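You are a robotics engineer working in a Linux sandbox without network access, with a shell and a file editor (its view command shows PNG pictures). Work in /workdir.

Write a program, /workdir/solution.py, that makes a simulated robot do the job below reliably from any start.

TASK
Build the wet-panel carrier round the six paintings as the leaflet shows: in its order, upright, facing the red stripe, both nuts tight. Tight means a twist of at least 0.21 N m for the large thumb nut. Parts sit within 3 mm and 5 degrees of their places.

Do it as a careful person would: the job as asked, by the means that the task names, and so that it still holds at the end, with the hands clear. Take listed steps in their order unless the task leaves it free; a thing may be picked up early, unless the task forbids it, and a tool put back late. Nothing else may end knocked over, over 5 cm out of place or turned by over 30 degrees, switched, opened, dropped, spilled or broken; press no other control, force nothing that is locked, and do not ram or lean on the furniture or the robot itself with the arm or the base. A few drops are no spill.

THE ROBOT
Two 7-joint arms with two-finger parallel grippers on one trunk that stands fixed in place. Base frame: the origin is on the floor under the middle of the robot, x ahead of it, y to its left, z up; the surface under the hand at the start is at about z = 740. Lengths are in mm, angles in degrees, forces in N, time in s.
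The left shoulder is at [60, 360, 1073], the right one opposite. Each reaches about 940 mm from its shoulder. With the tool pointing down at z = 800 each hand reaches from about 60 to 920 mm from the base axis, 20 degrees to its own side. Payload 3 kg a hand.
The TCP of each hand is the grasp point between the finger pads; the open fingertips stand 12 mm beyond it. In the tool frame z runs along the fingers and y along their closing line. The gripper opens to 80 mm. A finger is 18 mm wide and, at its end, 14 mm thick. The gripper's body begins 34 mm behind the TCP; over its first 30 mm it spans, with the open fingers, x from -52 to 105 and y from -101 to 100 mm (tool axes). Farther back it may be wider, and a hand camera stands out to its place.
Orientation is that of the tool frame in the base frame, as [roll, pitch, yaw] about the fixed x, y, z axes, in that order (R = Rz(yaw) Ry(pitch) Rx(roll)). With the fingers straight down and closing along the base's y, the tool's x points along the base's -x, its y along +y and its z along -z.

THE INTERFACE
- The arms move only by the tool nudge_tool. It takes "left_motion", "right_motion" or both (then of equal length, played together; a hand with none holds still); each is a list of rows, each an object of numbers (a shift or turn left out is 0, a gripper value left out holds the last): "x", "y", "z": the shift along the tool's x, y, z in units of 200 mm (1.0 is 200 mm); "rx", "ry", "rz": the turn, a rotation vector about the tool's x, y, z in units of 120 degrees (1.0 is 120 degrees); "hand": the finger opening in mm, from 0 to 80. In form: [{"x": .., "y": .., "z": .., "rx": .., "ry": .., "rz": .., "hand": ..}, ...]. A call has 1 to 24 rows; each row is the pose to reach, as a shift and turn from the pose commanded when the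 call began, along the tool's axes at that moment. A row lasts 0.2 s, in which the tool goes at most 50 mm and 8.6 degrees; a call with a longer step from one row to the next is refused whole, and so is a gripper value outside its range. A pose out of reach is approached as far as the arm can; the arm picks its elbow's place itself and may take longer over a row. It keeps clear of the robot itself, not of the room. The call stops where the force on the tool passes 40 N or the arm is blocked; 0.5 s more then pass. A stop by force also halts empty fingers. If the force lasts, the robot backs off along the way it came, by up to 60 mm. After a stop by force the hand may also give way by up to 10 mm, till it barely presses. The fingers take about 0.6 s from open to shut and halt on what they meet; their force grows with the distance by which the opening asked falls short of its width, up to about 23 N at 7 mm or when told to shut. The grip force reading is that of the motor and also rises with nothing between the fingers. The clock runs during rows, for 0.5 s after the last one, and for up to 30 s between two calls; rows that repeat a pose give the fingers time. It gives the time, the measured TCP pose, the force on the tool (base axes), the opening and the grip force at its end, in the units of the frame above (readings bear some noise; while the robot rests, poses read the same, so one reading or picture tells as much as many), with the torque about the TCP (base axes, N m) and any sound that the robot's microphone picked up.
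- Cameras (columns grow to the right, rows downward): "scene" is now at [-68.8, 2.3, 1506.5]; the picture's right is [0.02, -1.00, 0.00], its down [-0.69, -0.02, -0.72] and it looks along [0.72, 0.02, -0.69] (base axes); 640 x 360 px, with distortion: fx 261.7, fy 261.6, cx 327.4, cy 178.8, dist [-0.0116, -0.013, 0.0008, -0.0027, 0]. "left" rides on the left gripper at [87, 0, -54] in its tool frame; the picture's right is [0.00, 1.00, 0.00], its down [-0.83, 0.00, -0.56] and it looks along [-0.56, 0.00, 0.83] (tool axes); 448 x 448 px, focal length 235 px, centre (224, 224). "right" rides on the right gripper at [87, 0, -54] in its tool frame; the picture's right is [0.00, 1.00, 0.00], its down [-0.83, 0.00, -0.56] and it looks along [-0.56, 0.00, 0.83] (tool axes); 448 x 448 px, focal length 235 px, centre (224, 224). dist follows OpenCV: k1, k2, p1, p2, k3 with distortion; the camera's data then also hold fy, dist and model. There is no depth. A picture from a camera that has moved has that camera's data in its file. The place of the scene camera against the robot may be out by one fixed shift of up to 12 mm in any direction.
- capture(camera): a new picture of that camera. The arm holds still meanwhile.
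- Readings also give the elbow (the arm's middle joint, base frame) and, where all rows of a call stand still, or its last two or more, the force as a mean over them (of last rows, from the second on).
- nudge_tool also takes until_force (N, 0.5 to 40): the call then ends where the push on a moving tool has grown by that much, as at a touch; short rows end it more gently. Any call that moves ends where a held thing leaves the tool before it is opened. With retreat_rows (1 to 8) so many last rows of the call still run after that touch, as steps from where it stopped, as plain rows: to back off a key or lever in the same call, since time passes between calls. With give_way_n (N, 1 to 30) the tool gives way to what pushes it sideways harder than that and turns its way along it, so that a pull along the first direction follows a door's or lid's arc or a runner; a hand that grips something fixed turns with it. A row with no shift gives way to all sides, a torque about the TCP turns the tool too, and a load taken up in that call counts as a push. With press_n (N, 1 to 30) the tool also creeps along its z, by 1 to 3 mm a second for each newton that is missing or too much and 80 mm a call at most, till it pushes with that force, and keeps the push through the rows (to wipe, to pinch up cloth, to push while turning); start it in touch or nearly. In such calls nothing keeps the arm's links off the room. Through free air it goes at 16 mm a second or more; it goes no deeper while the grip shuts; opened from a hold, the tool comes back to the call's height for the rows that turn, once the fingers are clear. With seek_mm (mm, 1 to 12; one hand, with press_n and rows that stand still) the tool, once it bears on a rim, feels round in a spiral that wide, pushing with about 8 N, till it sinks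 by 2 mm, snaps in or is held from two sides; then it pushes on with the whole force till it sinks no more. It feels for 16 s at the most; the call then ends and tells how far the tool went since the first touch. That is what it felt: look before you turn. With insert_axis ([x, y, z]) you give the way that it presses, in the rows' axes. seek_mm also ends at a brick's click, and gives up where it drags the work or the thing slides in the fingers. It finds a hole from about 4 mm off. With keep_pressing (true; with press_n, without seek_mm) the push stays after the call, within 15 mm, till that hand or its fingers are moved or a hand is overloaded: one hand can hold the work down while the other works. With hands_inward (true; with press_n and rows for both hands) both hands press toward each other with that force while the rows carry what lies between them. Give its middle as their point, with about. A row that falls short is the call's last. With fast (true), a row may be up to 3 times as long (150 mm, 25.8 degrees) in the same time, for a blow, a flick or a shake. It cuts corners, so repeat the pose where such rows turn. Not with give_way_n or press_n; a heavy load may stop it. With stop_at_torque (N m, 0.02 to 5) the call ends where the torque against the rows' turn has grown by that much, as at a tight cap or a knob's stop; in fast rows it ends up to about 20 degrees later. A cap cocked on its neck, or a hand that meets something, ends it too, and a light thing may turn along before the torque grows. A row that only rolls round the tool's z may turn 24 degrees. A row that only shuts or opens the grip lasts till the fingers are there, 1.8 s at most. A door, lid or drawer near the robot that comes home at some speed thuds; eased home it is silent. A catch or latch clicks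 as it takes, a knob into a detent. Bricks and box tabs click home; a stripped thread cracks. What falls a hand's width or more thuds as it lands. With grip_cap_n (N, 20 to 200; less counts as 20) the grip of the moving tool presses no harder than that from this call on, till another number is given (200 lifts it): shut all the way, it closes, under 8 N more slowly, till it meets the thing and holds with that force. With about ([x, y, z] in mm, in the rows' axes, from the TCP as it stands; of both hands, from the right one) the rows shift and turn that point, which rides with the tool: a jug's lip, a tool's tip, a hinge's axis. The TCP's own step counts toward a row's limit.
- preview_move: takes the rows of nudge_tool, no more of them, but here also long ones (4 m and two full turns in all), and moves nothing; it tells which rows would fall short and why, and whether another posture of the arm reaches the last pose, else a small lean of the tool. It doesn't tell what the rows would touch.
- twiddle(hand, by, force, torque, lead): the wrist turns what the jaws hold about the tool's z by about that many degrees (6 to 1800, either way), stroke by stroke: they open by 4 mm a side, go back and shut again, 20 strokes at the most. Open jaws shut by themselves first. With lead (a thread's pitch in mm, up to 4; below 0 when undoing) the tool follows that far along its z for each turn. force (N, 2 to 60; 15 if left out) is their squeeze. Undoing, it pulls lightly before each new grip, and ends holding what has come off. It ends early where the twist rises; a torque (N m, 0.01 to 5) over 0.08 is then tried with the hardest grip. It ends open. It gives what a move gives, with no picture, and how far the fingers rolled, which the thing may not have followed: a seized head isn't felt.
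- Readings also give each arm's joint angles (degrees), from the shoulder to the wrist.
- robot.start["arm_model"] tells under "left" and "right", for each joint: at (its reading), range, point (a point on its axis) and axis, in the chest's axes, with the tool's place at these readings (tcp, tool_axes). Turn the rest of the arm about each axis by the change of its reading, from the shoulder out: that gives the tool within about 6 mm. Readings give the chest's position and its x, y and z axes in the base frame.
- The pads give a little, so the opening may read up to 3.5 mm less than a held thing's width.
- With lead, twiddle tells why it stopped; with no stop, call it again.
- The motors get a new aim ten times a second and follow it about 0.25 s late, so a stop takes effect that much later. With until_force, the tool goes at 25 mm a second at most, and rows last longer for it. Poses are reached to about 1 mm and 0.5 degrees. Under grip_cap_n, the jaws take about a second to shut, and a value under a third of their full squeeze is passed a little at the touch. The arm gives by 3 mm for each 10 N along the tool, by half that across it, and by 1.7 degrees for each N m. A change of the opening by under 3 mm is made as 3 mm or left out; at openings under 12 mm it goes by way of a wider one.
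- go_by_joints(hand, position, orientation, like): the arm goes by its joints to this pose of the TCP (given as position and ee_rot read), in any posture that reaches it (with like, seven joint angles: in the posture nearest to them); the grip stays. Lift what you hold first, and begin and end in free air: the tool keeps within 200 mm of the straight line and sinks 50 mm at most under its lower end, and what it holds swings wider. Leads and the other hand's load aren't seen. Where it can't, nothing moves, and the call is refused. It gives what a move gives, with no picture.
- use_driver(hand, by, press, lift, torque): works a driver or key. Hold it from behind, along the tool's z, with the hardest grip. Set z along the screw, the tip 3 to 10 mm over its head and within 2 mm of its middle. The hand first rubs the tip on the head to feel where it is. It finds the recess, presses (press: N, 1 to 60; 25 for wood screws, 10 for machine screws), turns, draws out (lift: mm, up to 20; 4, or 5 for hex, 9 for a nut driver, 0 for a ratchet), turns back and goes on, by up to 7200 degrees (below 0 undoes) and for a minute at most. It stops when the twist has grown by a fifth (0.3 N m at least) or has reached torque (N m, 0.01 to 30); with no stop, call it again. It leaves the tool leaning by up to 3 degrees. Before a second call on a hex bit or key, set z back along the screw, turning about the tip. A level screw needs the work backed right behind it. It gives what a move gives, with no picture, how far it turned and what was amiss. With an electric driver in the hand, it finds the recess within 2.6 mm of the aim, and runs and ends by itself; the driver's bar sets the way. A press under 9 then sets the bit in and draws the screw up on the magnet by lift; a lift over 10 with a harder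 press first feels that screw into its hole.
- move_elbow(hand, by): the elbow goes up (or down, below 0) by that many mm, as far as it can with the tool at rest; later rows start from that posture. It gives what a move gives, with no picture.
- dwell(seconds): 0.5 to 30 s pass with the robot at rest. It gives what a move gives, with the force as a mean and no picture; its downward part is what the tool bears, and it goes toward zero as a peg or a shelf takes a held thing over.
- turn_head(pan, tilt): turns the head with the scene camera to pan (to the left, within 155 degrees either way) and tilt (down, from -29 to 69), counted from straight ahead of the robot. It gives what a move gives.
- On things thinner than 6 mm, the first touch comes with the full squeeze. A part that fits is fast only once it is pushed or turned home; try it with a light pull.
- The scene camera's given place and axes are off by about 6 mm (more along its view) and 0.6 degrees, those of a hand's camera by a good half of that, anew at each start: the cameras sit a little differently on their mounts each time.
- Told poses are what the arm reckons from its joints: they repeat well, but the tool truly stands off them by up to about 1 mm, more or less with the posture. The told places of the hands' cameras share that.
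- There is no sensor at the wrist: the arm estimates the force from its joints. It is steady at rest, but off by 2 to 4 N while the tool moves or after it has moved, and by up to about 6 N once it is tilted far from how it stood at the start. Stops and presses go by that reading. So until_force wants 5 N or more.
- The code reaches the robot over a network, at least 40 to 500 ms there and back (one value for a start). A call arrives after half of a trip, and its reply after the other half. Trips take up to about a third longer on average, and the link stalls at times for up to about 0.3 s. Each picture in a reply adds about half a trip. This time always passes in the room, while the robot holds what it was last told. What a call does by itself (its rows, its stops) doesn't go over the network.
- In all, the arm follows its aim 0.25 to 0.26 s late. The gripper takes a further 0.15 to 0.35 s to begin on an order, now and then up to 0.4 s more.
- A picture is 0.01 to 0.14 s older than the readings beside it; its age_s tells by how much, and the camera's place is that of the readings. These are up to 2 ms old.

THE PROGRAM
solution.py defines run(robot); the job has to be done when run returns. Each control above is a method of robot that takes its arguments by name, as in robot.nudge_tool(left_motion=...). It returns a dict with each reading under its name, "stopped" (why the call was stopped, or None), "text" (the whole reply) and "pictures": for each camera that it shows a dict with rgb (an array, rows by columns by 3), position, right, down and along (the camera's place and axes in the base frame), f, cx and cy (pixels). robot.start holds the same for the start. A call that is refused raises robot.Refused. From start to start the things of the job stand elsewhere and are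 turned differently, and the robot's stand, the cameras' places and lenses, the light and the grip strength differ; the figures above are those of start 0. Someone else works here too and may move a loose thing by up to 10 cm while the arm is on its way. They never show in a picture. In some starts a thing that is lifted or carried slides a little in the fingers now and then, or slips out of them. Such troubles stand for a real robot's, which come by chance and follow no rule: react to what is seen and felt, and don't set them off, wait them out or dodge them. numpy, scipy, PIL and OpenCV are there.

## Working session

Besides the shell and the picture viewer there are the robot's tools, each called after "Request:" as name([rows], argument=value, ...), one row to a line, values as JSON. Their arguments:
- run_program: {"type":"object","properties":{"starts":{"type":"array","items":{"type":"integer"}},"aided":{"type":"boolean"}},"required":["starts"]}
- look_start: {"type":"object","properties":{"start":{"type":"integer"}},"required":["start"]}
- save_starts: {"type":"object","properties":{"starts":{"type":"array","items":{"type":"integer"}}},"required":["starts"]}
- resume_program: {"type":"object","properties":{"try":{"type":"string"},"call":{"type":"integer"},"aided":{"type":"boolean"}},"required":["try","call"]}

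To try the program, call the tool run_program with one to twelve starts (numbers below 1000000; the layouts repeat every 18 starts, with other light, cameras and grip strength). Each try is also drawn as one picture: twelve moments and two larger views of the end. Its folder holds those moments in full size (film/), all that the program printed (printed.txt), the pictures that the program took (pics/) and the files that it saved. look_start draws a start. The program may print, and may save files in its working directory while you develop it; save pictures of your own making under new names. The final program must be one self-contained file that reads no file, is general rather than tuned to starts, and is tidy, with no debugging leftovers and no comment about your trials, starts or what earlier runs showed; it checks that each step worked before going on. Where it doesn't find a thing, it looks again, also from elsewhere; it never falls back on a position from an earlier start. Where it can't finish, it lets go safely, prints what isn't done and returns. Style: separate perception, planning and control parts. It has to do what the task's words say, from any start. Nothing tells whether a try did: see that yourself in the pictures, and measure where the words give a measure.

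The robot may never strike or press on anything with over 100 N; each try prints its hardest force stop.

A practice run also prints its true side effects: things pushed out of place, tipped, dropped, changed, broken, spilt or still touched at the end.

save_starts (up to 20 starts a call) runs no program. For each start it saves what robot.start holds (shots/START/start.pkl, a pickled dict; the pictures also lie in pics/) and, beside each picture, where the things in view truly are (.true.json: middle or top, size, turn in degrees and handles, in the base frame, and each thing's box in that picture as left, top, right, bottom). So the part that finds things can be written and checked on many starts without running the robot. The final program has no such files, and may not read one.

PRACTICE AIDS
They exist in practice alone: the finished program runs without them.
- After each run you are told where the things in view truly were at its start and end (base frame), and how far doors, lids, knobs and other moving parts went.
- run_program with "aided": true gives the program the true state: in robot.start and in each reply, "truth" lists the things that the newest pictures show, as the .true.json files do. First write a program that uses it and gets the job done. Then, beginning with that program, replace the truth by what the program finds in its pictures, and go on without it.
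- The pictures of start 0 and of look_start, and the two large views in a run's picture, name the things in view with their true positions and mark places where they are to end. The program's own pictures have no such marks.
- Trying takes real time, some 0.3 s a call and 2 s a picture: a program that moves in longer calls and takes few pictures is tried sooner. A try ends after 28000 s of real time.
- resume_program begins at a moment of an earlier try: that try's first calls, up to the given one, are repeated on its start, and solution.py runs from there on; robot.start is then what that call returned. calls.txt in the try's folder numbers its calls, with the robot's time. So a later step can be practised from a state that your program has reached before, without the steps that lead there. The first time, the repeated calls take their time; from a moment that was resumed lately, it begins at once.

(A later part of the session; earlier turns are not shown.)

```bash
cd /workdir; wc -l src/*.py; cat src/h_job.py
```

```text
   329 src/a_model.py
   287 src/b_vision.py
   513 src/c_finding.py
   246 src/d_geometry.py
   568 src/e_planning.py
   156 src/f_control.py
   214 src/g_bench.py
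   530 src/h_job.py
  2843 total


# =====================================================================================
# The job
# =====================================================================================

class Job:
    """Works through the leaflet. After trouble it puts back what it holds and tries again, if need be after a new look round."""

    ATTEMPTS, TRIES_OF_A_STEP = 25, 6

    def __init__(self, robot):
        self.arms = Arms(robot)
        self.bench = Bench(self.arms)
        self.homes, self.tight, self.prepared = {}, set(), False
        self.origin = self.gripped = None

    @property
    def parts(self):
        return self.bench.parts

    def run(self):
        for hand in HANDS:
            self.arms.move(hand, raised(self.arms.tools[hand], max(1080 - self.arms.tools[hand][2, 3], 0)), PARK[hand])
        failures, failed_looks, unsure = Counter(), 0, True
        for _ in range(self.ATTEMPTS):
            try:
                if unsure:
                    failed_looks += 1
                    self.bench.survey()
                    failed_looks = 0
                self.recover()
                self.prepare()
                self.assemble()
                self.fasten()
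                break
            except (Trouble, self.arms.robot.Refused) as trouble:
                print("Trouble:", trouble)
                note("trouble", trouble)  #dbg
                self.withdraw()
                step = sum(part.base.kind == "floor" for part in self.parts)
                failures[step] += 1
                unsure = isinstance(trouble, Missing) or self.bench.lost or failed_looks > 0 or failures[step] % 2 == 0
                if failed_looks > 1 or failures[step] == self.TRIES_OF_A_STEP:
                    break
        for hand in HANDS:
            self.bench.park(hand)

    def undone(self):
        if not self.parts:
            return ["all steps"]
        return [left[0].name for left, _ in open_steps(self.parts)] + ["tightening the nuts"] * (len(self.tight) < 2)

    # ---- taking and letting go

    def reach(self, hand, pose, gap=None):
        self.bench.park(other(hand))
        self.arms.travel(self.bench.room(hand), pose, gap)

    def close_on(self, hand, part, grip, kind):
        """Comes over a part, looks, and shuts the fingers on it. grip is the tool's pose in the part's frame."""
        arms, handling = self.arms, HANDLING[kind]
        if tilt_of(part.world()) > 12:
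            raise Missing(f"the {part.name} lies askew")
        self.reach(hand, backed(part.world() @ grip), handling.opening)
        self.bench.check_loose(self.bench.sight(hand, part))
        goal = upright(part.world()) @ grip
        if self.bench.room(hand, part).spare(goal, handling.opening) < 0:
            raise Trouble(f"there is no room to take the {part.name}")
        for pose, force in ((goal @ frame(z=-25), 14.0), (goal, 9.0)):
            if arms.feel(hand, pose, force) and np.linalg.norm(arms.tools[hand][:3, 3] - pose[:3, 3]) > 2:
                raise Missing(f"the fingers met something at the {part.name}")
        arms.grip(hand, 0)
        if not self.holds(hand, handling.width):
            raise Missing(f"the fingers missed the {part.name}")
        if kind in LONG:
            self.bench.check_along(hand, part)
        part.pose = upright(part.pose)

    def holds(self, hand, width):
        return max(width - 4, 1.2) < self.arms.gaps[hand] < width + 3

    def take(self, choice):
        hand, part, arms = choice.hand, choice.part, self.arms
        self.close_on(hand, part, choice.grip.pose, part.kind)
        self.origin = (part.parent, part.pose)
        self.hold(hand, part, choice.grip.pose)
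        stuck = arms.feel(hand, raised(arms.aims[hand], HANDLING[part.kind].lift), 14.0)
        self.refit(hand, part)
        if stuck:
            raise Trouble(f"the {part.name} doesn't come free")
        slide = to_twist(part.pose @ choice.grip.pose)
        if part.kind in SMALL and (slide[2] > 4 or abs(slide[4]) > 7):
            raise Trouble(f"the {part.name} has slid toward the fingertips")

    def hold(self, hand, part, grip):
        part.parent, part.pose = hand, inverse(grip)
        self.gripped = part.pose

    def refit(self, hand, part, base=None, slides=None):
        """Looks at the held part and, if given, at what lies under it. Returns the views."""
        if not self.holds(hand, HANDLING[part.kind].width):
            raise Trouble(f"the {part.name} has slipped out")
        views = self.bench.fit_held(hand, part, self.gripped, slides)
        self.gripped = part.pose
        if base is self.bench.floor:
            self.bench.check_floor(views)
        if base is not None:
            self.bench.fit_over(views, part, base)
        return views

    def let_go(self, hand, part, parent, pose):
        """Opens the fingers on a part that now belongs at a pose on its parent, and draws the hand out."""
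        arms = self.arms
        arms.grip(hand, HANDLING[part.kind].release)
        part.parent, part.pose = parent, pose
        if parent is self.bench.floor:
            arms.move(hand, raised(arms.aims[hand], max(TABLE + 175 - arms.aims[hand][2, 3], 40)), step=15.0)
        else:
            self.back_off(hand)

    def back_off(self, hand):
        start = self.arms.aims[hand]
        self.arms.move(hand, start @ frame(z=-25), backed(start), step=15.0)

    def over(self, part, base, pose, height, aside=(0, 0)):
        """The tool's pose that holds a part at a height over a pose on a base, or on the table if the base is None."""
        return (base.world() if base else np.eye(4)) @ frame(*aside, height) @ pose @ inverse(part.pose)

    def height_over(self, part, base, pose):
        return (self.arms.tools[part.parent] - self.over(part, base, pose, 0))[2, 3]

    def lower_onto(self, hand, part, base, pose, height, tolerance):
        """Lowers a part from a height to a pose on a base, with a fresh look and a slightly different aim at each try."""
        arms, foot = self.arms, (0, 0, part.shape.bounds[0][2])
        for aside in ((0, 0), (0, 0), (0.7, 0.7), (-0.7, -0.7), (0.7, -0.7), (-0.7, 0.7)):
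            arms.move(hand, self.over(part, base, pose, height + 3), step=10.0)
            self.refit(hand, part, base)
            if base is self.bench.floor and self.bench.room(hand, part).spare(self.over(part, base, pose, 0)) < 0:
                raise Trouble(f"the {part.name} has turned too far in the fingers")
            arms.settle(hand, self.over(part, base, pose, height, aside), apply(part.pose, foot), tolerance, 5)
            arms.press_down(hand, self.height_over(part, base, pose) + 0.5, 7.0, 2.0)
            self.refit(hand, part, base)
            left = part.world(arms.tools)[2, 3] - (base.world() @ pose if base else pose)[2, 3]
            note("lowered", part, left, tilt_of(part.world(arms.tools)))  #dbg
            if left < 2.5 and tilt_of(part.world(arms.tools)) < 2.5:
                return
            arms.move(hand, raised(arms.aims[hand], height + 6 - left), step=5.0)
        raise Trouble(f"the {part.name} doesn't go in")

    def set_down(self, hand, part, base, pose):
        """Puts the held part on the table, or back in its holder."""
        height = HANDLING[part.kind].lift - 3
        self.reach(hand, self.over(part, base, pose, height + 15))
        self.refit(hand, part, base)
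        self.lower_onto(hand, part, base, pose, height, 0.4 if base else 2.0)
        self.let_go(hand, part, base, pose)

    def withdraw(self):
        """After trouble: frees the hands, puts back what they hold and lifts them clear."""
        arms = self.arms
        for hand in HANDS:
            for part in [part for part in self.parts if part.parent == hand]:
                if self.holds(hand, HANDLING[part.kind].width) and tilt_of(self.origin[1]) < 3:
                    try:
                        self.lift_clear(hand)
                        self.set_down(hand, part, *self.origin)
                    except (Trouble, arms.robot.Refused) as trouble:
                        print("Trouble:", trouble)
                if part.held:
                    if arms.gaps[hand] > 1.2:
                        arms.feel(hand, raised(arms.aims[hand], TABLE - arms.aims[hand][2, 3]), 8.0)
                    self.bench.lost[part] = part.world(arms.tools)
                    part.parent, part.pose = self.origin
            arms.grip(hand, min(arms.gaps[hand] + 10, 80))
            if tilt_of(arms.aims[hand] @ DOWN) > 25:
                arms.feel(hand, arms.aims[hand] @ frame(z=-45), 20.0, 8.0)
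            self.lift_clear(hand, 1000 * bool(self.bench.lost))

    def lift_clear(self, hand, least=0):
        """Raises a hand straight up till it and its load are clear of everything, and to a least height."""
        room, start = self.bench.room(hand), self.arms.aims[hand]
        height = next((height for height in range(0, 200, 10) if room.spare(raised(start, height)) > 15), 200)
        if height or start[2, 3] < least:
            self.arms.feel(hand, raised(start, max(height, least - start[2, 3])), 20.0, 8.0)

    # ---- setting up what has fallen

    def recover(self):
        for part in [part for part in self.parts if astray(self.parts, part)]:
            for _ in range(14):
                self.bench.inspect(part)
                if not astray(self.parts, part):
                    break
                plan = Rescue(self.parts, part, self.bench.area, self.bench.front, self.arms.linkages).plan()
                note("rescue", part, plan, self)  #dbg
                if isinstance(plan, Carry):
                    self.carry(part, plan)
                elif isinstance(plan, Push):
                    self.slide(part, plan)
                elif isinstance(plan, Chore):
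                    self.put_aside(*plan)
                else:
                    raise Trouble(f"the {part.name} lies where it can't be had")
            else:
                raise Trouble(f"the {part.name} can't be set upright")

    def slide(self, part, push):
        """Slides a lying slab along with the fingertips on its face."""
        arms, hand, start = self.arms, push.hand, push.poses[0]
        top = apply(part.pose, box_corners(np.array(part.shape.bounds)))[:, 2].max()
        self.reach(hand, raised(start, top + 32 - start[2, 3]), push.gap)
        arms.feel(hand, raised(start, -3), 6.0, 2.0)
        for before, pose in zip([start] + push.poses, push.poses):
            if not arms.follow(hand, [raised(pose, arms.aims[hand][2, 3] - pose[2, 3])], step=5.0, turn=3.0, press_n=9.0):
                break
            part.pose = pose @ inverse(before) @ part.pose
        arms.follow(hand, [raised(arms.aims[hand], 50)], step=15.0)

    def carry(self, part, plan):
        """Takes a slab that lies about and sets it down on the table."""
        arms, hand, tool = self.arms, plan.hand, part.pose @ plan.grip
        self.reach(hand, tool @ frame(z=-50), plan.width + PINCH_PLAY)
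        if arms.feel(hand, tool, 9.0, 3.0) and np.linalg.norm(arms.tools[hand][:3, 3] - tool[:3, 3]) > 3:
            raise Missing(f"the fingers met something at the {part.name}")
        arms.grip(hand, 0)
        if not self.holds(hand, plan.width):
            raise Missing(f"the fingers missed the {part.name}")
        self.origin = None, plan.spot
        self.hold(hand, part, plan.grip)
        self.lift_clear(hand)
        self.reach(hand, raised(plan.spot, 70) @ plan.grip)
        if not self.holds(hand, plan.width):
            raise Trouble(f"the {part.name} has slipped out")
        arms.press_down(hand, 73, 6.0, 3.0)
        arms.grip(hand, plan.width + PINCH_PLAY)
        part.parent, part.pose = self.origin
        arms.move(hand, arms.aims[hand] @ frame(z=-50), step=10.0)

    # ---- bringing things within reach

    def prepare(self):
        for rack in of_kind(self.parts, "rack"):
            self.homes.setdefault(rack, rack.pose)
        for _ in range(4):
            if self.prepared and feasible(self.parts) or next(open_steps(self.parts), None) is None:
                return
            chores = preparation(self.parts, self.bench.area)
            note("plan", chores)  #dbg
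            if chores is None:
                raise Trouble("no way is found to bring all parts within reach")
            for part, goal in chores:
                {"floor": self.drag_floor, "rack": self.drag_rack}.get(part.kind, self.put_aside)(part, goal)
            self.prepared = True

    def put_aside(self, part, spot):
        choice = choose(self.parts, part, [spot, spot @ frame(yaw=180)])
        if choice.hand is None:
            raise Trouble(f"the {part.name} can't be put aside")
        self.take(choice)
        self.set_down(choice.hand, part, None, choice.seat)
        self.bench.sight(choice.hand, part)

    def drag_floor(self, floor, site):
        """Draws the floor to its site by its rods, stroke by stroke."""
        arms = self.arms
        for _ in range(12):
            stroke = next_stroke(self.parts, floor.pose, site)
            if stroke is None or site_miss(floor.pose, site).max() < 7:
                return
            hand = stroke.hand
            self.close_on(hand, floor, stroke.grip, "floor")
            start = arms.aims[hand]
            arms.follow(hand, [raised(start, 1.5), frame(*stroke.shift) @ raised(start, 1.5)], step=5.0, until_force=20.0)
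            moved = (arms.tools[hand][:3, 3] - start[:3, 3]) * [1, 1, 0]
            floor.pose = drawn(floor.pose, stroke.side, moved)[-1]
            arms.move(hand, frame(*moved) @ start)
            arms.grip(hand, HANDLING["floor"].release)
            self.back_off(hand)
            self.bench.sight(hand, floor, 10.0, 5.0)

    def drag_rack(self, rack, goal):
        """Draws a rack along its length by one of its paintings."""
        arms = self.arms
        shift = rack.pose[:3, 1] * ((goal[:3, 3] - rack.pose[:3, 3]) @ rack.pose[:3, 1])
        choice = min((choose(self.parts, part, [frame(*shift) @ part.world()], moved=rack)
                      for part in of_kind(self.parts, "painting") if part.parent is rack), key=lambda choice: choice.cost)
        if choice.hand is None:
            raise Trouble("a rack can't be drawn nearer")
        hand = choice.hand
        self.close_on(hand, choice.part, choice.grip.pose, "painting")
        start = arms.aims[hand]
        arms.follow(hand, [frame(*shift) @ start], step=4.0, until_force=20.0)
        rack.pose = frame(*(arms.tools[hand][:3, 3] - start[:3, 3]) * [1, 1, 0]) @ rack.pose
        arms.grip(hand, HANDLING["painting"].opening)
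        self.back_off(hand)
        self.bench.sight(hand, choice.part, 9.0, 5.0)

    def return_rack(self, rack):
        """Pushes a rack back to where it stood, by its last painting."""
        home, left = self.homes[rack], [part for part in self.parts if part.parent is rack]
        if len(left) == 1 and abs((home[:3, 3] - rack.pose[:3, 3]) @ rack.pose[:3, 1]) > 15:
            way_back = Solids(footprints(self.parts, rack, [home]))
            if way_back.gap_to(Solids.of_parts([part for part in self.parts if not part.rides_on(rack)])) > 5:
                self.drag_rack(rack, home)

    # ---- the leaflet's steps

    def assemble(self):
        seating = {"wall": self.seat_wall, "guard": self.seat_panel, "painting": self.seat_panel,
                   "bar": self.seat_on_rods, "handle": self.seat_on_rods, "nut": self.start_nut}
        while True:
            left, places = next(open_steps(self.parts), ([], []))
            if not left:
                return
            if left[0].kind == "painting" and left[0].parent in self.homes:
                self.return_rack(left[0].parent)
            choice = next_choice(self.parts, left, places)
            note("choice", choice, self)  #dbg
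            if choice.hand is None:
                raise Trouble(f"the {choice.part.name} is out of reach")
            (self.take_guard if choice.part.kind == "guard" else self.take)(choice)
            seating[choice.part.kind](choice.hand, choice.part, choice.seat)

    def confirm(self, hand, part, seat):
        """Checks that a part that was let go sits on its seat. If that doesn't show, it is pressed home and felt."""
        arms, floor = self.arms, self.bench.floor
        miss = self.bench.seat_miss(hand, part, seat)
        note("confirm", part, miss, self)  #dbg
        if miss < 2.2:
            return
        top = HANDLE_HEIGHT - 2 if part.kind == "handle" else part.shape.bounds[1][2]
        aside = 30 * np.sign(apply(inverse(floor.pose @ seat), arms.tools[hand][:3, 3])[1]) * (part.kind == "wall")
        goal = tool_pose(*apply(floor.pose @ seat, (0, aside, top + 12)), yaw_of(arms.tools[hand] @ DOWN))
        above = raised(goal, max(arms.aims[hand][2, 3] - goal[2, 3], 45))
        arms.move(hand, above, gap=0)
        arms.press_down(hand, above[2, 3] - goal[2, 3] + 1, 9.0, 3.0)
        proud = arms.tools[hand][2, 3] - goal[2, 3]
        note("pressed", part, proud)  #dbg
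        arms.move(hand, above, step=15.0)
        if proud > 2.5:
            self.bench.lost[part] = part.world()
            raise Trouble(f"the {part.name} isn't down on its seat")

    def seat_wall(self, hand, wall, seat):
        floor = self.bench.floor
        self.reach(hand, self.over(wall, floor, seat, 40))
        self.refit(hand, wall, floor)
        self.lower_onto(hand, wall, floor, seat, TENON + 2, 0.5)
        self.let_go(hand, wall, floor, seat)
        self.confirm(hand, wall, seat)

    def take_guard(self, choice):
        """In its rack a guard can be had only by a corner. It is stood on the table and taken again by its middle."""
        arms, hand, guard, middle = self.arms, choice.hand, choice.part, middle_grip(choice.grip)
        if choice.grip is middle:
            return self.take(choice)
        spot = perch(self.parts, self.bench.area, choice)
        note("perch", spot[:2, 3], yaw_of(spot))  #dbg
        if spot is None:
            raise Trouble("there is no room to stand the guard")
        self.take(choice)
        self.reach(hand, raised(spot, 25) @ choice.grip.pose)
        self.bench.check_loose(self.refit(hand, guard))
        arms.press_down(hand, 26, 6.0, 2.0)
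        arms.grip(hand, 13)
        guard.parent, guard.pose = self.origin = None, spot
        arms.move(hand, spot @ middle.pose, step=12.0, turn=4.0)
        arms.grip(hand, 0)
        self.hold(hand, guard, middle.pose)
        arms.move(hand, raised(arms.aims[hand], 15), step=10.0)
        self.refit(hand, guard, slides=[STILL, SHIFTED])

    def seat_panel(self, hand, panel, seat):
        floor = self.bench.floor
        self.reach(hand, self.over(panel, floor, seat, WALL_HEIGHT + 35, (0, -9 * np.sign(seat[1, 3]))))
        for _ in range(5):
            self.refit(hand, panel, floor)
            self.level(hand, panel, seat)
            if self.dip(hand, panel, seat):
                self.slide_down(hand, panel, seat)
                self.let_go(hand, panel, floor, seat)
                return self.confirm(hand, panel, seat)
            self.arms.move(hand, raised(self.arms.aims[hand], 45), step=6.0)
        raise Trouble(f"the {panel.name} doesn't enter its grooves")

    def level(self, hand, panel, seat):
        """Rests a panel on the walls' tops beside its grooves. That sets it level and tells how low it hangs in the fingers."""
        arms = self.arms
        rest = self.bench.mouth(seat) @ frame(y=-9 * np.sign(seat[1, 3] * seat[0, 0]))
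        arms.move(hand, raised(rest, 30) @ inverse(panel.pose), step=10.0)
        arms.press_down(hand, 42, 6.0, 2.0)
        pose = panel.world(arms.tools)
        note("level", panel, pose[2, 3] - rest[2, 3], self)  #dbg
        self.gripped = panel.pose = inverse(arms.tools[hand]) @ raised(pose, rest[2, 3] - pose[2, 3])
        arms.move(hand, raised(arms.aims[hand], 7), step=7.0)

    def dip(self, hand, panel, seat):
        """Dips a panel into its grooves, the corner under the camera first. True if it went in."""
        arms, bench = self.arms, self.bench
        near = np.sign(apply(inverse(panel.pose), CAMERA_MOUNT[:3, 3])[0])

        def goal(height, shift=0.0, tilt=0.0):
            corner = frame(near * (75 + shift), 0, height, pitch=near * tilt)
            return bench.mouth(seat) @ corner @ frame(-near * 75) @ inverse(panel.pose)

        arms.move(hand, goal(6, -2.3, 3.5), step=12.0)
        self.refit(hand, panel, bench.floor, [STILL])
        corner = apply(panel.pose, (near * 75, 0, 0))
        arms.settle(hand, goal(2.5, -2.3, 3.5), corner, 0.35, 5)
        depth = 20 if panel.kind == "guard" else 9
        free = not arms.feel(hand, raised(arms.aims[hand], -8), 7.0, 1.5)
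        free = free and arms.follow(hand, [goal(-5.5, 1.2, 3.5), goal(-5.5, 1.2), goal(-depth)], step=1.5, turn=0.7, until_force=7.0)
        self.refit(hand, panel, bench.floor)
        pushed = apply(panel.pose, (near * 75, 0, 0)) - corner
        note("dipped", panel, free, pushed)  #dbg
        return free and abs(pushed[0]) < 1.4 and abs(pushed[2]) < 3.5

    def slide_down(self, hand, panel, seat):
        """Lowers a panel in its grooves as far as the fingers fit."""
        arms, room = self.arms, self.bench.room(hand, panel)
        top = self.bench.mouth(seat) @ inverse(panel.pose)
        depth = next((depth for depth in range(int(WALL_HEIGHT), 50, -1)
                      if room.spare(raised(top, -depth), HANDLING[panel.kind].release) > 2.5), 50)
        for _ in range(3):
            if not arms.feel(hand, raised(top, -depth), 8.0):
                break
        note("slid", panel, depth, self.height_over(panel, self.bench.floor, seat))  #dbg
        if arms.tools[hand][2, 3] > top[2, 3] - depth + 5:
            raise Trouble(f"the {panel.name} sticks in its grooves")

    def seat_on_rods(self, hand, part, seat):
        floor, above = self.bench.floor, ROD_TOP - seat[2, 3]
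        beside = [self.over(part, floor, seat, above + 20, (0, aside)) for aside in (45, -45)]
        self.reach(hand, max(beside, key=lambda pose: reach_left(hand, pose)))
        self.refit(hand, part, floor)
        self.lower_onto(hand, part, floor, seat, above + (2.5 if part.kind == "handle" else 1.0), 0.4)
        self.let_go(hand, part, floor, seat)
        self.confirm(hand, part, seat)

    def start_nut(self, hand, nut, seat):
        """Sets a nut on its rod, down to where the thread takes it."""
        arms, floor = self.arms, self.bench.floor
        start = raised(seat, THREAD_START - NUT_SEAT)
        above = ROD_TOP - THREAD_START
        self.reach(hand, self.over(nut, floor, start, above + 25))
        for _ in range(3):
            arms.move(hand, self.over(nut, floor, start, above + 14), step=10.0)
            self.refit(hand, nut, floor)
            arms.settle(hand, self.over(nut, floor, start, above + 2.5), apply(nut.pose, (0, 0, 0)), 0.35, 5)
            arms.press_down(hand, self.height_over(nut, floor, start) + 0.5, 6.0, 1.5)
            if self.height_over(nut, floor, start) > 3:
                arms.seek(hand)
            note("nut", self.height_over(nut, floor, start))  #dbg
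            if self.height_over(nut, floor, start) < 3:
                return self.let_go(hand, nut, floor, start)
            arms.move(hand, raised(arms.aims[hand], 8), step=5.0)
        raise Trouble("a nut doesn't go on its rod")

    def fasten(self):
        """Runs both nuts down before either is tightened, so that the bar comes down level."""
        nuts = of_kind(self.parts, "nut")
        for nut in nuts + nuts[:1]:
            self.run_down(nut, NUT_SEAT + (2.2 if nut is nuts[0] and nut.pose[2, 3] > NUT_SEAT + 4 else 1.2))
        for nut in nuts + nuts[:1]:
            self.tighten(nut)

    def come_to(self, nut, height):
        """Brings the open hand round a nut, with its TCP at a height over the nut's foot.

        Returns the hand, and its pose as a function of a turn about the rod.
        """
        arms, bench = self.arms, self.bench
        side = np.sign(nut.pose[0, 3])
        _, hand, yaw = turning_choice(self.parts, side)
        if np.linalg.norm((arms.tools[hand] - nut.world())[:2, 3]) > 10:
            self.reach(hand, bench.floor.pose @ tool_pose(side * ROD_X, 0, NUT_SEAT + 60, yaw), 40)
        arms.move(hand, bench.floor.pose @ tool_pose(side * ROD_X, 0, NUT_SEAT + 45, yaw), step=15.0, gap=40)
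        bench.fit_nut(hand, nut)

        def pose(turn):
            return bench.floor.pose @ tool_pose(side * ROD_X, 0, nut.pose[2, 3] + height, yaw + turn)

        arms.move(hand, pose(0), step=10.0)
        return hand, pose

    def run_down(self, nut, height):
        for _ in range(6):
            before = nut.pose[2, 3]
            if before < height + 0.3:
                return
            hand, _ = self.come_to(nut, 20)
            stopped = self.arms.twiddle(hand, float(np.clip((nut.pose[2, 3] - height) * 360, 90, 900)))
            self.arms.move(hand, raised(self.arms.aims[hand], 22), step=15.0)
            self.bench.fit_nut(hand, nut)
            if nut.pose[2, 3] < NUT_SEAT + 2.5 and (stopped or before - nut.pose[2, 3] < 0.3):
                return
        raise Trouble("a nut doesn't run down")

    def tighten(self, nut):
        """Turns a nut with the hardest grip till it stands and the pads ride over its knurls, which makes the opening waver."""
        arms, slips = self.arms, 0
        hand, pose = self.come_to(nut, 15)
        for stroke in range(16):
            if stroke % 4 == 3:
                hand, pose = self.come_to(nut, 15)
            arms.move(hand, pose(SWING), turn=8.0)
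            gaps = [arms.grip(hand, 0)]
            for turn in (24, 15, 4, -5, -17, -25, -36, -SWING):
                arms.follow(hand, [pose(turn)], turn=4.0)
                gaps.append(arms.gaps[hand])
            note("stroke", gaps, arms.reply[hand + "_moment"], nut, self)  #dbg
            arms.grip(hand, 38)
            changes = np.diff(gaps)
            slips += min(changes[changes > 0].sum(), -changes[changes < 0].sum()) > 0.35
            if slips >= (2 if nut in self.tight else 3):
                arms.move(hand, pose(0), raised(pose(0), 45), turn=8.0)
                self.tight.add(nut)
                return
        raise Trouble("a nut doesn't get tight")


def run(robot):
    job = Job(robot)
    try:
        job.run()
    except (Trouble, robot.Refused) as trouble:
        print("Trouble:", trouble)
    undone = job.undone()
    print("Not done: " + ", ".join(undone) if undone else "The carrier is built and both nuts are tight.")
```

```bash
cd /workdir; cat src/g_bench.py
```

```text
# =====================================================================================
# Perception: keeping track while the hands work
# =====================================================================================

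# A way in which a held part may have slid: how far down, how far round that to search, and how much better it has to
# fit to be believed. A panel is seen edge-on, so that its slides are easily mistaken.
Slide = namedtuple("Slide", "sunk spans doubt", defaults=(0, (0,) * 6, 0.0))
STILL, SHIFTED, TURNING = Slide(), Slide(0, (12, 0, 0, 0, 0, 0), 0.03), (9, 0, 9, 0, 12, 0)
SLIDES = {None: [STILL, *(Slide(sunk, doubt=0.04) for sunk in range(3, 22, 3)), Slide(0, TURNING, 0.12), Slide(10, TURNING, 0.12)],
          "guard": [STILL, Slide(0, TURNING, 0.35)],
          "painting": [STILL, *(Slide(sunk, doubt=0.15) for sunk in range(4, 29, 3)), Slide(0, TURNING, 0.25), Slide(12, TURNING, 0.25)]}
SLIDES["bar"] = SLIDES[None] + [SHIFTED]
SLIDES["handle"] = SLIDES["bar"] + [Slide(0, (2, 0, 0, 20, 0, 0), 0.08)]


class Bench:
    """What is known of the things on the table, and the looks that keep it true."""

    # Poses of the left hand to look over the table from: x, y, z, yaw and lean. The right hand's mirror them.
    TOURS = (((470, 480, 1080, 0, -15), (700, 540, 1080, -60, -15), (720, 270, 1080, -80, -15),
              (470, 140, 1080, -20, -15), (640, 140, 1080, 70, -15), (600, 230, 1110, -15, 15)),
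             ((560, 600, 1060, -45, -10), (760, 420, 1060, -130, -15), (560, 300, 1060, 0, -25),
              (660, 150, 1060, -40, -12), (480, 200, 1060, -75, -15), (620, 330, 1060, 90, -15)))
    TILES = list(itertools.product((500, 820), range(-560, 561, 280)))
    # How far the six values of a pose may be off: for a part in its holder, in the fingers, and on the floor.
    PLAY = {"wall": (0.3, 0.5, 0, 0, 0, 0.3), "guard": (3, 0.4, 0, 1.5, 0, 0.4), "painting": (3, 0.4, 0, 1.5, 0, 0.4)}
    HELD = {"wall": (2, 0.4, 2, 0.7, 2, 0.6), "guard": (0.15, 0.3, 0.2, 0.5, 0.2, 0.5), "painting": (1.2, 0.2, 1, 0.5, 0.8, 0.5),
            "bar": (1, 0.3, 1, 0.5, 1, 0.3), "handle": (1, 0.3, 1, 0.5, 1, 0.3), "nut": (0.3, 0.1, 0.5, 0.1, 1, 0)}
    SEATED_WALL = (0.4, 0.3, 0.1, 0.1, 0.3, 0.1)

    def __init__(self, arms):
        self.arms, self.parts, self.area, self.front = arms, [], None, None
        self.doubted, self.lost = set(), {}

    @property
    def floor(self):
        return floor_of(self.parts)

    def room(self, hand, *without):
        return Room(hand, [part for part in self.parts if part not in without], self.arms.tools, self.arms.gaps, self.front)

    def park(self, hand):
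        if np.abs(self.arms.tools[hand] - PARK[hand]).max() > 3:
            self.arms.travel(self.room(hand), PARK[hand])

    def tour(self, poses):
        views = []
        for hand in HANDS:
            self.park(other(hand))
            for x, y, z, yaw, lean in poses:
                self.arms.travel(self.room(hand), tool_pose(x, y * SIDE[hand], z, yaw * SIDE[hand], lean), 80)
                views.append(self.arms.picture(hand))
        return views

    def survey(self):
        """Looks over the whole table, and once more from elsewhere if something isn't found."""
        views = []
        for poses in self.TOURS:
            views += self.tour(poses)
            if self.parts:
                missing = [part.name for part in self.catch_up(views)]
            else:
                parts, missing = first_scene(views)
                if not missing:
                    self.parts, (self.area, self.front) = parts, table_area(views, parts)
            note("survey", missing, self)  #dbg
            if not missing:
                return
        raise Missing("can't make out the " + ", ".join(missing))

    def catch_up(self, views):
        """Fits the known things anew, and looks for those that have gone or fallen. Returns the ones not found."""
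        slabs = [part for part in of_kind(self.parts, *SLABS) if part in self.lost or part.parent is None]
        gone = follow_up(views, [part for part in self.parts if part not in slabs])
        for part in slabs + of_kind(gone, *SMALL):
            last = self.lost.get(part, part.world())
            spots = [last[:2, 3]] + sorted(map(np.array, self.TILES), key=lambda tile: np.linalg.norm(tile - last[:2, 3]))
            found = find_fallen(views, self.parts, part, last, spots, 230)
            note("fallen", part, found, views, self)  #dbg
            gone = [thing for thing in gone if thing is not part] + [part] * (not found)
        self.lost = {part: pose for part, pose in self.lost.items() if part in gone}
        return gone

    def inspect(self, part):
        """Looks closely, and from several sides, at a slab that lies about and at the things round it."""
        target, views = middle_of(part), []
        hand = min(HANDS, key=lambda hand: np.linalg.norm(target - shoulder(hand)))
        self.park(other(hand))
        for heading in np.multiply((-90, 0, 90, 180), -SIDE[hand]):
            for pose in itertools.islice(viewpoints(self.room(hand), target, heading), 1):
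                self.arms.travel(self.room(hand), pose, 80)
                views.append(self.arms.picture(hand))
        for base in bases_of(self.parts):
            if base is not part and np.linalg.norm(middle_of(base) - target) < 230:
                refind(views, self.parts, base)
        found = len(views) > 1 and find_fallen(views, self.parts, part, part.pose, [target[:2]], 140)
        note("fallen", part, found, views, self)  #dbg
        if not found:
            raise Missing(f"the {part.name} isn't where it was")

    def sight(self, hand, part, shift=6.0, turn=3.0):
        """Fits a part from just above it. Trouble if it isn't where it was; less will do once a survey has borne it out."""
        views, base = [self.arms.picture(hand)], part.base
        before = base.pose, part.pose
        if part.kind in LONG:
            search_along(views, self.parts, part)
        else:
            search(views, self.parts, base, sliding(base, shift, turn), (1, 1, 1, 1, 1, 0.6))
        freedoms = {base: sliding(base)}
        if part is not base:
            search(views, self.parts, part, np.multiply(self.PLAY[part.kind], (2, 0, 0, 2.7, 0, 0)), (0.7, 1, 1, 0.4, 1, 1))
            freedoms[part] = self.PLAY[part.kind]
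        refine(views, self.parts, freedoms)
        note("sight", part, before, views, self)  #dbg
        if support(views, self.parts, part)[0] < (0.35 if part in self.doubted else 0.53 if part is base else 0.6):
            base.pose, part.pose = before
            self.doubted.add(part)
            self.lost[part] = part.world()
            raise Missing(f"the {part.name} isn't where it was")
        self.doubted.discard(part)
        return views

    def check_along(self, hand, part):
        """Trouble if a long part between the fingers has been moved along its length, which they can't feel."""
        pose = part.pose
        search_along([self.arms.picture(hand)], self.parts, part)
        shift, part.pose = np.linalg.norm((part.pose - pose)[:2, 3]), pose
        note("along", part, shift)  #dbg
        if shift > 7:
            raise Trouble(f"the {part.name} has been moved")

    def check_loose(self, views):
        """Trouble if a small part that the views should show well has gone."""
        for part in loose(self.parts):
            pose = part.pose
            if support(views, self.parts, part)[1] > 10:
                search(views, self.parts, part, sliding(part, 5, 2), (1, 1, 1, 1, 1, 1))
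                share, part.pose = support(views, self.parts, part)[0], pose
                note("loose", part, share)  #dbg
                if share < 0.2:
                    raise Missing(f"the {part.name} has been moved")

    def fit_held(self, hand, part, gripped, slides=None):
        """Fits a part in the fingers, where it was gripped or has slid to since. Returns the views."""
        views, answers = [self.arms.picture(hand)], []
        down, usual = -self.arms.tools[hand][2, :3], support(views, self.parts, part)[1]
        for sunk, spans, doubt in slides or SLIDES.get(part.kind, SLIDES[None]):
            part.pose = frame(*sunk * down) @ gripped
            for _ in range(2 * any(spans)):
                search(views, self.parts, part, spans, (1.5 if spans[2] else 0.4, 1, 1.5, 1, 0.8, 1))
            start = part.pose
            refine(views, self.parts, {part: self.HELD[part.kind]}, tolerances=(2.5, 1.5, 1.0))
            share, amount = support(views, self.parts, part)
            answers.append((share * amount / max(amount, 0.8 * usual, 1) - doubt, start, part.pose))
        share, part.pose, _ = max(answers, key=lambda answer: answer[0])
        note("held", part, gripped, answers, self)  #dbg
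        if share < 0.2:
            raise Trouble(f"the {part.name} doesn't show in the fingers")
        return views

    def fit_over(self, views, part, base):
        """Fits a held part together with the thing that it is to go on, so that the camera's errors cancel."""
        freedoms = {part: self.HELD[part.kind], base: sliding(base, 1.5, 0.7), views[0]: VIEW_SLACK}
        freedoms.update({wall: self.SEATED_WALL for wall in of_kind(self.parts, "wall") if wall.parent is base})
        before = part.pose, base.pose  #dbg
        refine(views, self.parts, freedoms, tolerances=(2.5, 1.5, 1.0, 0.7))
        note("over", part, base, before, views, self)  #dbg

    def check_floor(self, views, shift=5.0, turn=2.0):
        """Finds the floor in a hand's views. Trouble if it isn't near where it was."""
        floor, pose = self.floor, self.floor.pose
        search(views, self.parts, floor, sliding(floor, shift, turn), (0.8, 0.8, 1, 1, 1, 0.4))
        refine(views, self.parts, {floor: sliding(floor, 2, 1)})
        share = support(views, self.parts, *moving_parts(self.parts, [floor]))[0]
        note("floor", floor, pose, share)  #dbg
        if share < 0.35:
            floor.pose = pose
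            raise Missing("the floor isn't where it was")

    def seat_miss(self, hand, part, seat):
        """How far above its seat a part stands that has been let go, in mm at its higher end; infinite if not there."""
        views = [self.arms.picture(hand)]
        self.check_floor(views, 2.5, 1.0)
        answers = []
        for height in (0, 10, 30):
            part.pose = raised(seat, height)
            if height:
                search(views, self.parts, part, (1.2, 0, 10, 0, 4, 0), (0.6, 1, 1, 1, 1, 1))
            refine(views, self.parts, {part: (0.5, 0.4, 1.5, 0.3, 0.8, 0.3 * (part.kind != "nut"))}, tolerances=(1.5, 1.0))
            answers.append((support(views, self.parts, part)[0] - 0.1 * (height > 0), part.pose))
        share, pose = max(answers, key=lambda answer: answer[0])
        note("seat", part, seat, answers)  #dbg
        part.pose = seat
        ends = apply(pose, box_corners(np.array(part.shape.bounds) * [1, 1, 0]))
        return ends[:, 2].max() - seat[2, 3] if share > 0.3 else np.inf

    def fit_nut(self, hand, nut):
        """Finds the floor again, which turning drags a little, and how high a nut stands on its rod."""
        views = [self.arms.picture(hand)]
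        self.check_floor(views)
        search(views, self.parts, nut, (0, 0, 4, 0, 0, 0), (1, 1, 0.4, 1, 1, 1))
        refine(views, self.parts, {nut: (0, 0, 2, 0, 0, 0), self.floor: sliding(self.floor, 1, 0.5)})
        note("nutfit", nut, views, self)  #dbg
        if support(views, self.parts, nut)[0] < 0.3:
            raise Trouble("a nut isn't on its rod")

    def mouth(self, seat):
        """A panel's pose with its lower edge in the mouths of its grooves, as the two walls really stand."""
        walls = [wall for wall in of_kind(self.parts, "wall") if wall.parent is self.floor]
        ends = [apply(wall.pose, (8 - GROOVE_DEPTH, seat[1, 3] * np.sign(wall.pose[0, 0]), WALL_HEIGHT)) for wall in walls]
        line = (ends[1] - ends[0]) * np.sign((ends[1] - ends[0])[0] * seat[0, 0])
        return self.floor.pose @ frame(*np.mean(ends, 0), np.degrees(np.arctan2(line[1], line[0])))
```

```bash
cd /workdir; cat src/f_control.py
```

```text
# =====================================================================================
# Control
# =====================================================================================

class Trouble(Exception):
    """A step didn't go as planned."""


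class Missing(Trouble):
    """A thing isn't where it was last seen."""


class Arms:
    """Moves the two hands and keeps their latest readings."""

    ROWS = 22

    def __init__(self, robot):
        self.robot = robot
        chest = np.eye(4)
        chest[:3, :3], chest[:3, 3] = np.transpose(robot.start["chest axes"]), robot.start["chest position"]
        self.linkages = {hand: Linkage(robot.start["arm_model"][hand], chest) for hand in HANDS}
        self.aims = {}
        self._read(robot.start)
        self.cameras = {hand: Camera(hand, told_mount(self.tools[hand], robot.start["pictures"][hand])) for hand in HANDS}

    def _read(self, reply):
        self.reply, self.stopped = reply, bool(reply.get("stopped"))
        self.tools = {hand: frame(*reply[hand + "_position"], *reply[hand + "_ee_rot"][::-1]) for hand in HANDS}
        self.gaps = {hand: reply[hand + "_finger_gap"] for hand in HANDS}
        self.angles = {hand: np.array(reply[hand + "_joint angles"], float) for hand in HANDS}
        for hand, tool in self.tools.items():
            miss = to_twist(inverse(self.aims.get(hand, tool)) @ tool)
            if hand not in self.aims or np.linalg.norm(miss[:3]) > 3 or np.linalg.norm(miss[3:]) > 1:
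                self.aims[hand] = tool

    def _nudge(self, hand, poses, gap=None, **options):
        rows = []
        for pose in poses:
            values = to_twist(inverse(self.aims[hand]) @ pose) / [200, 200, 200, 120, 120, 120]
            rows.append(dict(zip(("x", "y", "z", "rx", "ry", "rz"), map(float, values))))
            if gap is not None:
                rows[-1]["hand"] = float(gap)
        reply = self.robot.nudge_tool(**{hand + "_motion": rows}, **options)
        start, self.aims[hand] = self.aims[hand], poses[-1]
        self._read(reply)
        if self.stopped or "press_n" in options:
            self.aims[hand] = self.tools[hand]
        if self.stopped and "until_force" in options:
            line = poses[-1][:3, 3] - start[:3, 3]
            share = (self.tools[hand][:3, 3] - start[:3, 3]) @ line / max(line @ line, 1e-6)
            self.aims[hand] = blend(hand, start, poses[-1], np.clip(share, 0, 1))

    def follow(self, hand, poses, step=45.0, turn=7.5, gap=None, **options):
        """Takes the tool through the poses. False if a stop ended the move."""
        rows = way(hand, [self.aims[hand]] + list(poses), step, turn)
        while rows:
            batch, rows = rows[:self.ROWS], rows[self.ROWS:]
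            self._nudge(hand, batch, gap, **options)
            if self.stopped:
                return False
            if rows and self.aims[hand] is not batch[-1]:
                if np.linalg.norm(to_twist(inverse(self.aims[hand]) @ batch[-1]) * [1, 1, 1, 3, 3, 3]) > 20:
                    raise Trouble(f"the {hand} hand fell short")
                rows[:1] = way(hand, [self.aims[hand], rows[0]], step, turn)
        return True

    def move(self, hand, *poses, **options):
        """A move through free air, which has to arrive."""
        if not self.follow(hand, poses, **options):
            raise Trouble(f"the {hand} hand was stopped on its way")
        if np.linalg.norm(self.tools[hand][:3, 3] - poses[-1][:3, 3]) > 6:
            raise Trouble(f"the {hand} hand fell short")

    def swing(self, hand, pose, posture):
        """A move by the joints. False if the robot refuses it."""
        angles = Rotation.from_matrix(pose[:3, :3]).as_euler("xyz", degrees=True)
        try:
            reply = self.robot.go_by_joints(hand=hand, position=pose[:3, 3].tolist(), orientation=angles.tolist(),
                                            like=posture.tolist())
        except self.robot.Refused:
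            return False
        self.aims[hand] = pose
        self._read(reply)
        if self.stopped:
            raise Trouble(f"the {hand} hand was stopped on its way")
        return True

    def travel(self, room, goal, gap=None):
        """Takes a hand to a pose anywhere in its reach."""
        hand = room.hand
        if room.spare(goal, gap) < 0:
            raise Trouble(f"there is no room for the {hand} hand")
        if np.abs(to_twist(inverse(self.aims[hand]) @ goal) / [8, 8, 8, 1, 1, 1]).max() < 12:
            if room.clear(way(hand, [self.aims[hand], goal], 15.0, 10.0), min(room.spare(goal) - 2, 15)):
                return self.move(hand, goal, gap=gap)
        for first, last, posture in room.routes(self.aims[hand], goal, self.linkages[hand], self.angles[hand]):
            if np.abs(first - self.aims[hand]).max() > 2:
                self.move(hand, first)
            if posture is None:
                self.move(hand, last)
            if posture is None or self.swing(hand, last, posture):
                return self.move(hand, goal, gap=gap)
        raise Trouble(f"the {hand} hand has no clear way")

    def feel(self, hand, pose, force=6.0, step=4.0):
        """Moves gently toward a pose. True if the tool met something first."""
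        return not self.follow(hand, [pose], step=step, turn=2.0, until_force=force)

    def settle(self, hand, pose, point=(0, 0, 0), tolerance=0.25, tries=8):
        """Brings a point of the tool over its goal. The joints land in small steps, so the aim is varied till one fits."""
        aim = pose
        for attempt in range(tries):
            self.move(hand, raised(aim, 1.2 * (attempt % 2)), step=15.0, turn=3.0)
            miss = (apply(self.tools[hand], point) - apply(pose, point)) * [1, 1, 0]
            if np.linalg.norm(miss) < tolerance:
                break
            aim = frame(*(-0.6 * miss)) @ aim
        self.aims[hand] = self.tools[hand]

    def press_down(self, hand, depth, force=8.0, step=1.5):
        """Lowers the tool by a depth, and follows where a chamfer leads it aside. Returns the depth left to go."""
        bottom = self.tools[hand][2, 3] - depth
        for _ in range(5):
            before = self.tools[hand][2, 3]
            if not self.feel(hand, raised(self.aims[hand], bottom - self.aims[hand][2, 3]), force, step):
                break
            if before - self.tools[hand][2, 3] < 0.7:
                break
            aside = (self.tools[hand][:3, 3] - self.aims[hand][:3, 3]) * [1, 1, 0]
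            self.follow(hand, [frame(*aside) @ self.aims[hand]])
        return self.tools[hand][2, 3] - bottom

    def seek(self, hand):
        """Feels round for a hole while pressing lightly."""
        self._nudge(hand, [self.aims[hand]] * 3, press_n=6.0, seek_mm=5.0)

    def twiddle(self, hand, angle):
        """Screws what lies between the fingers down by an angle. True if the twist rose first."""
        self._read(self.robot.twiddle(hand=hand, by=angle, force=10.0, lead=1.0))
        self.aims[hand] = self.tools[hand]
        return self.stopped

    def grip(self, hand, gap):
        self._nudge(hand, [self.aims[hand]], gap)
        return self.gaps[hand]

    def rest(self, seconds=0.5):
        self._read(self.robot.dwell(seconds=seconds))

    def picture(self, name):
        self.rest()
        picture = self.robot.capture(camera=name)["pictures"][name]
        return View(self.cameras[name], picture, self.tools, self.gaps)
```

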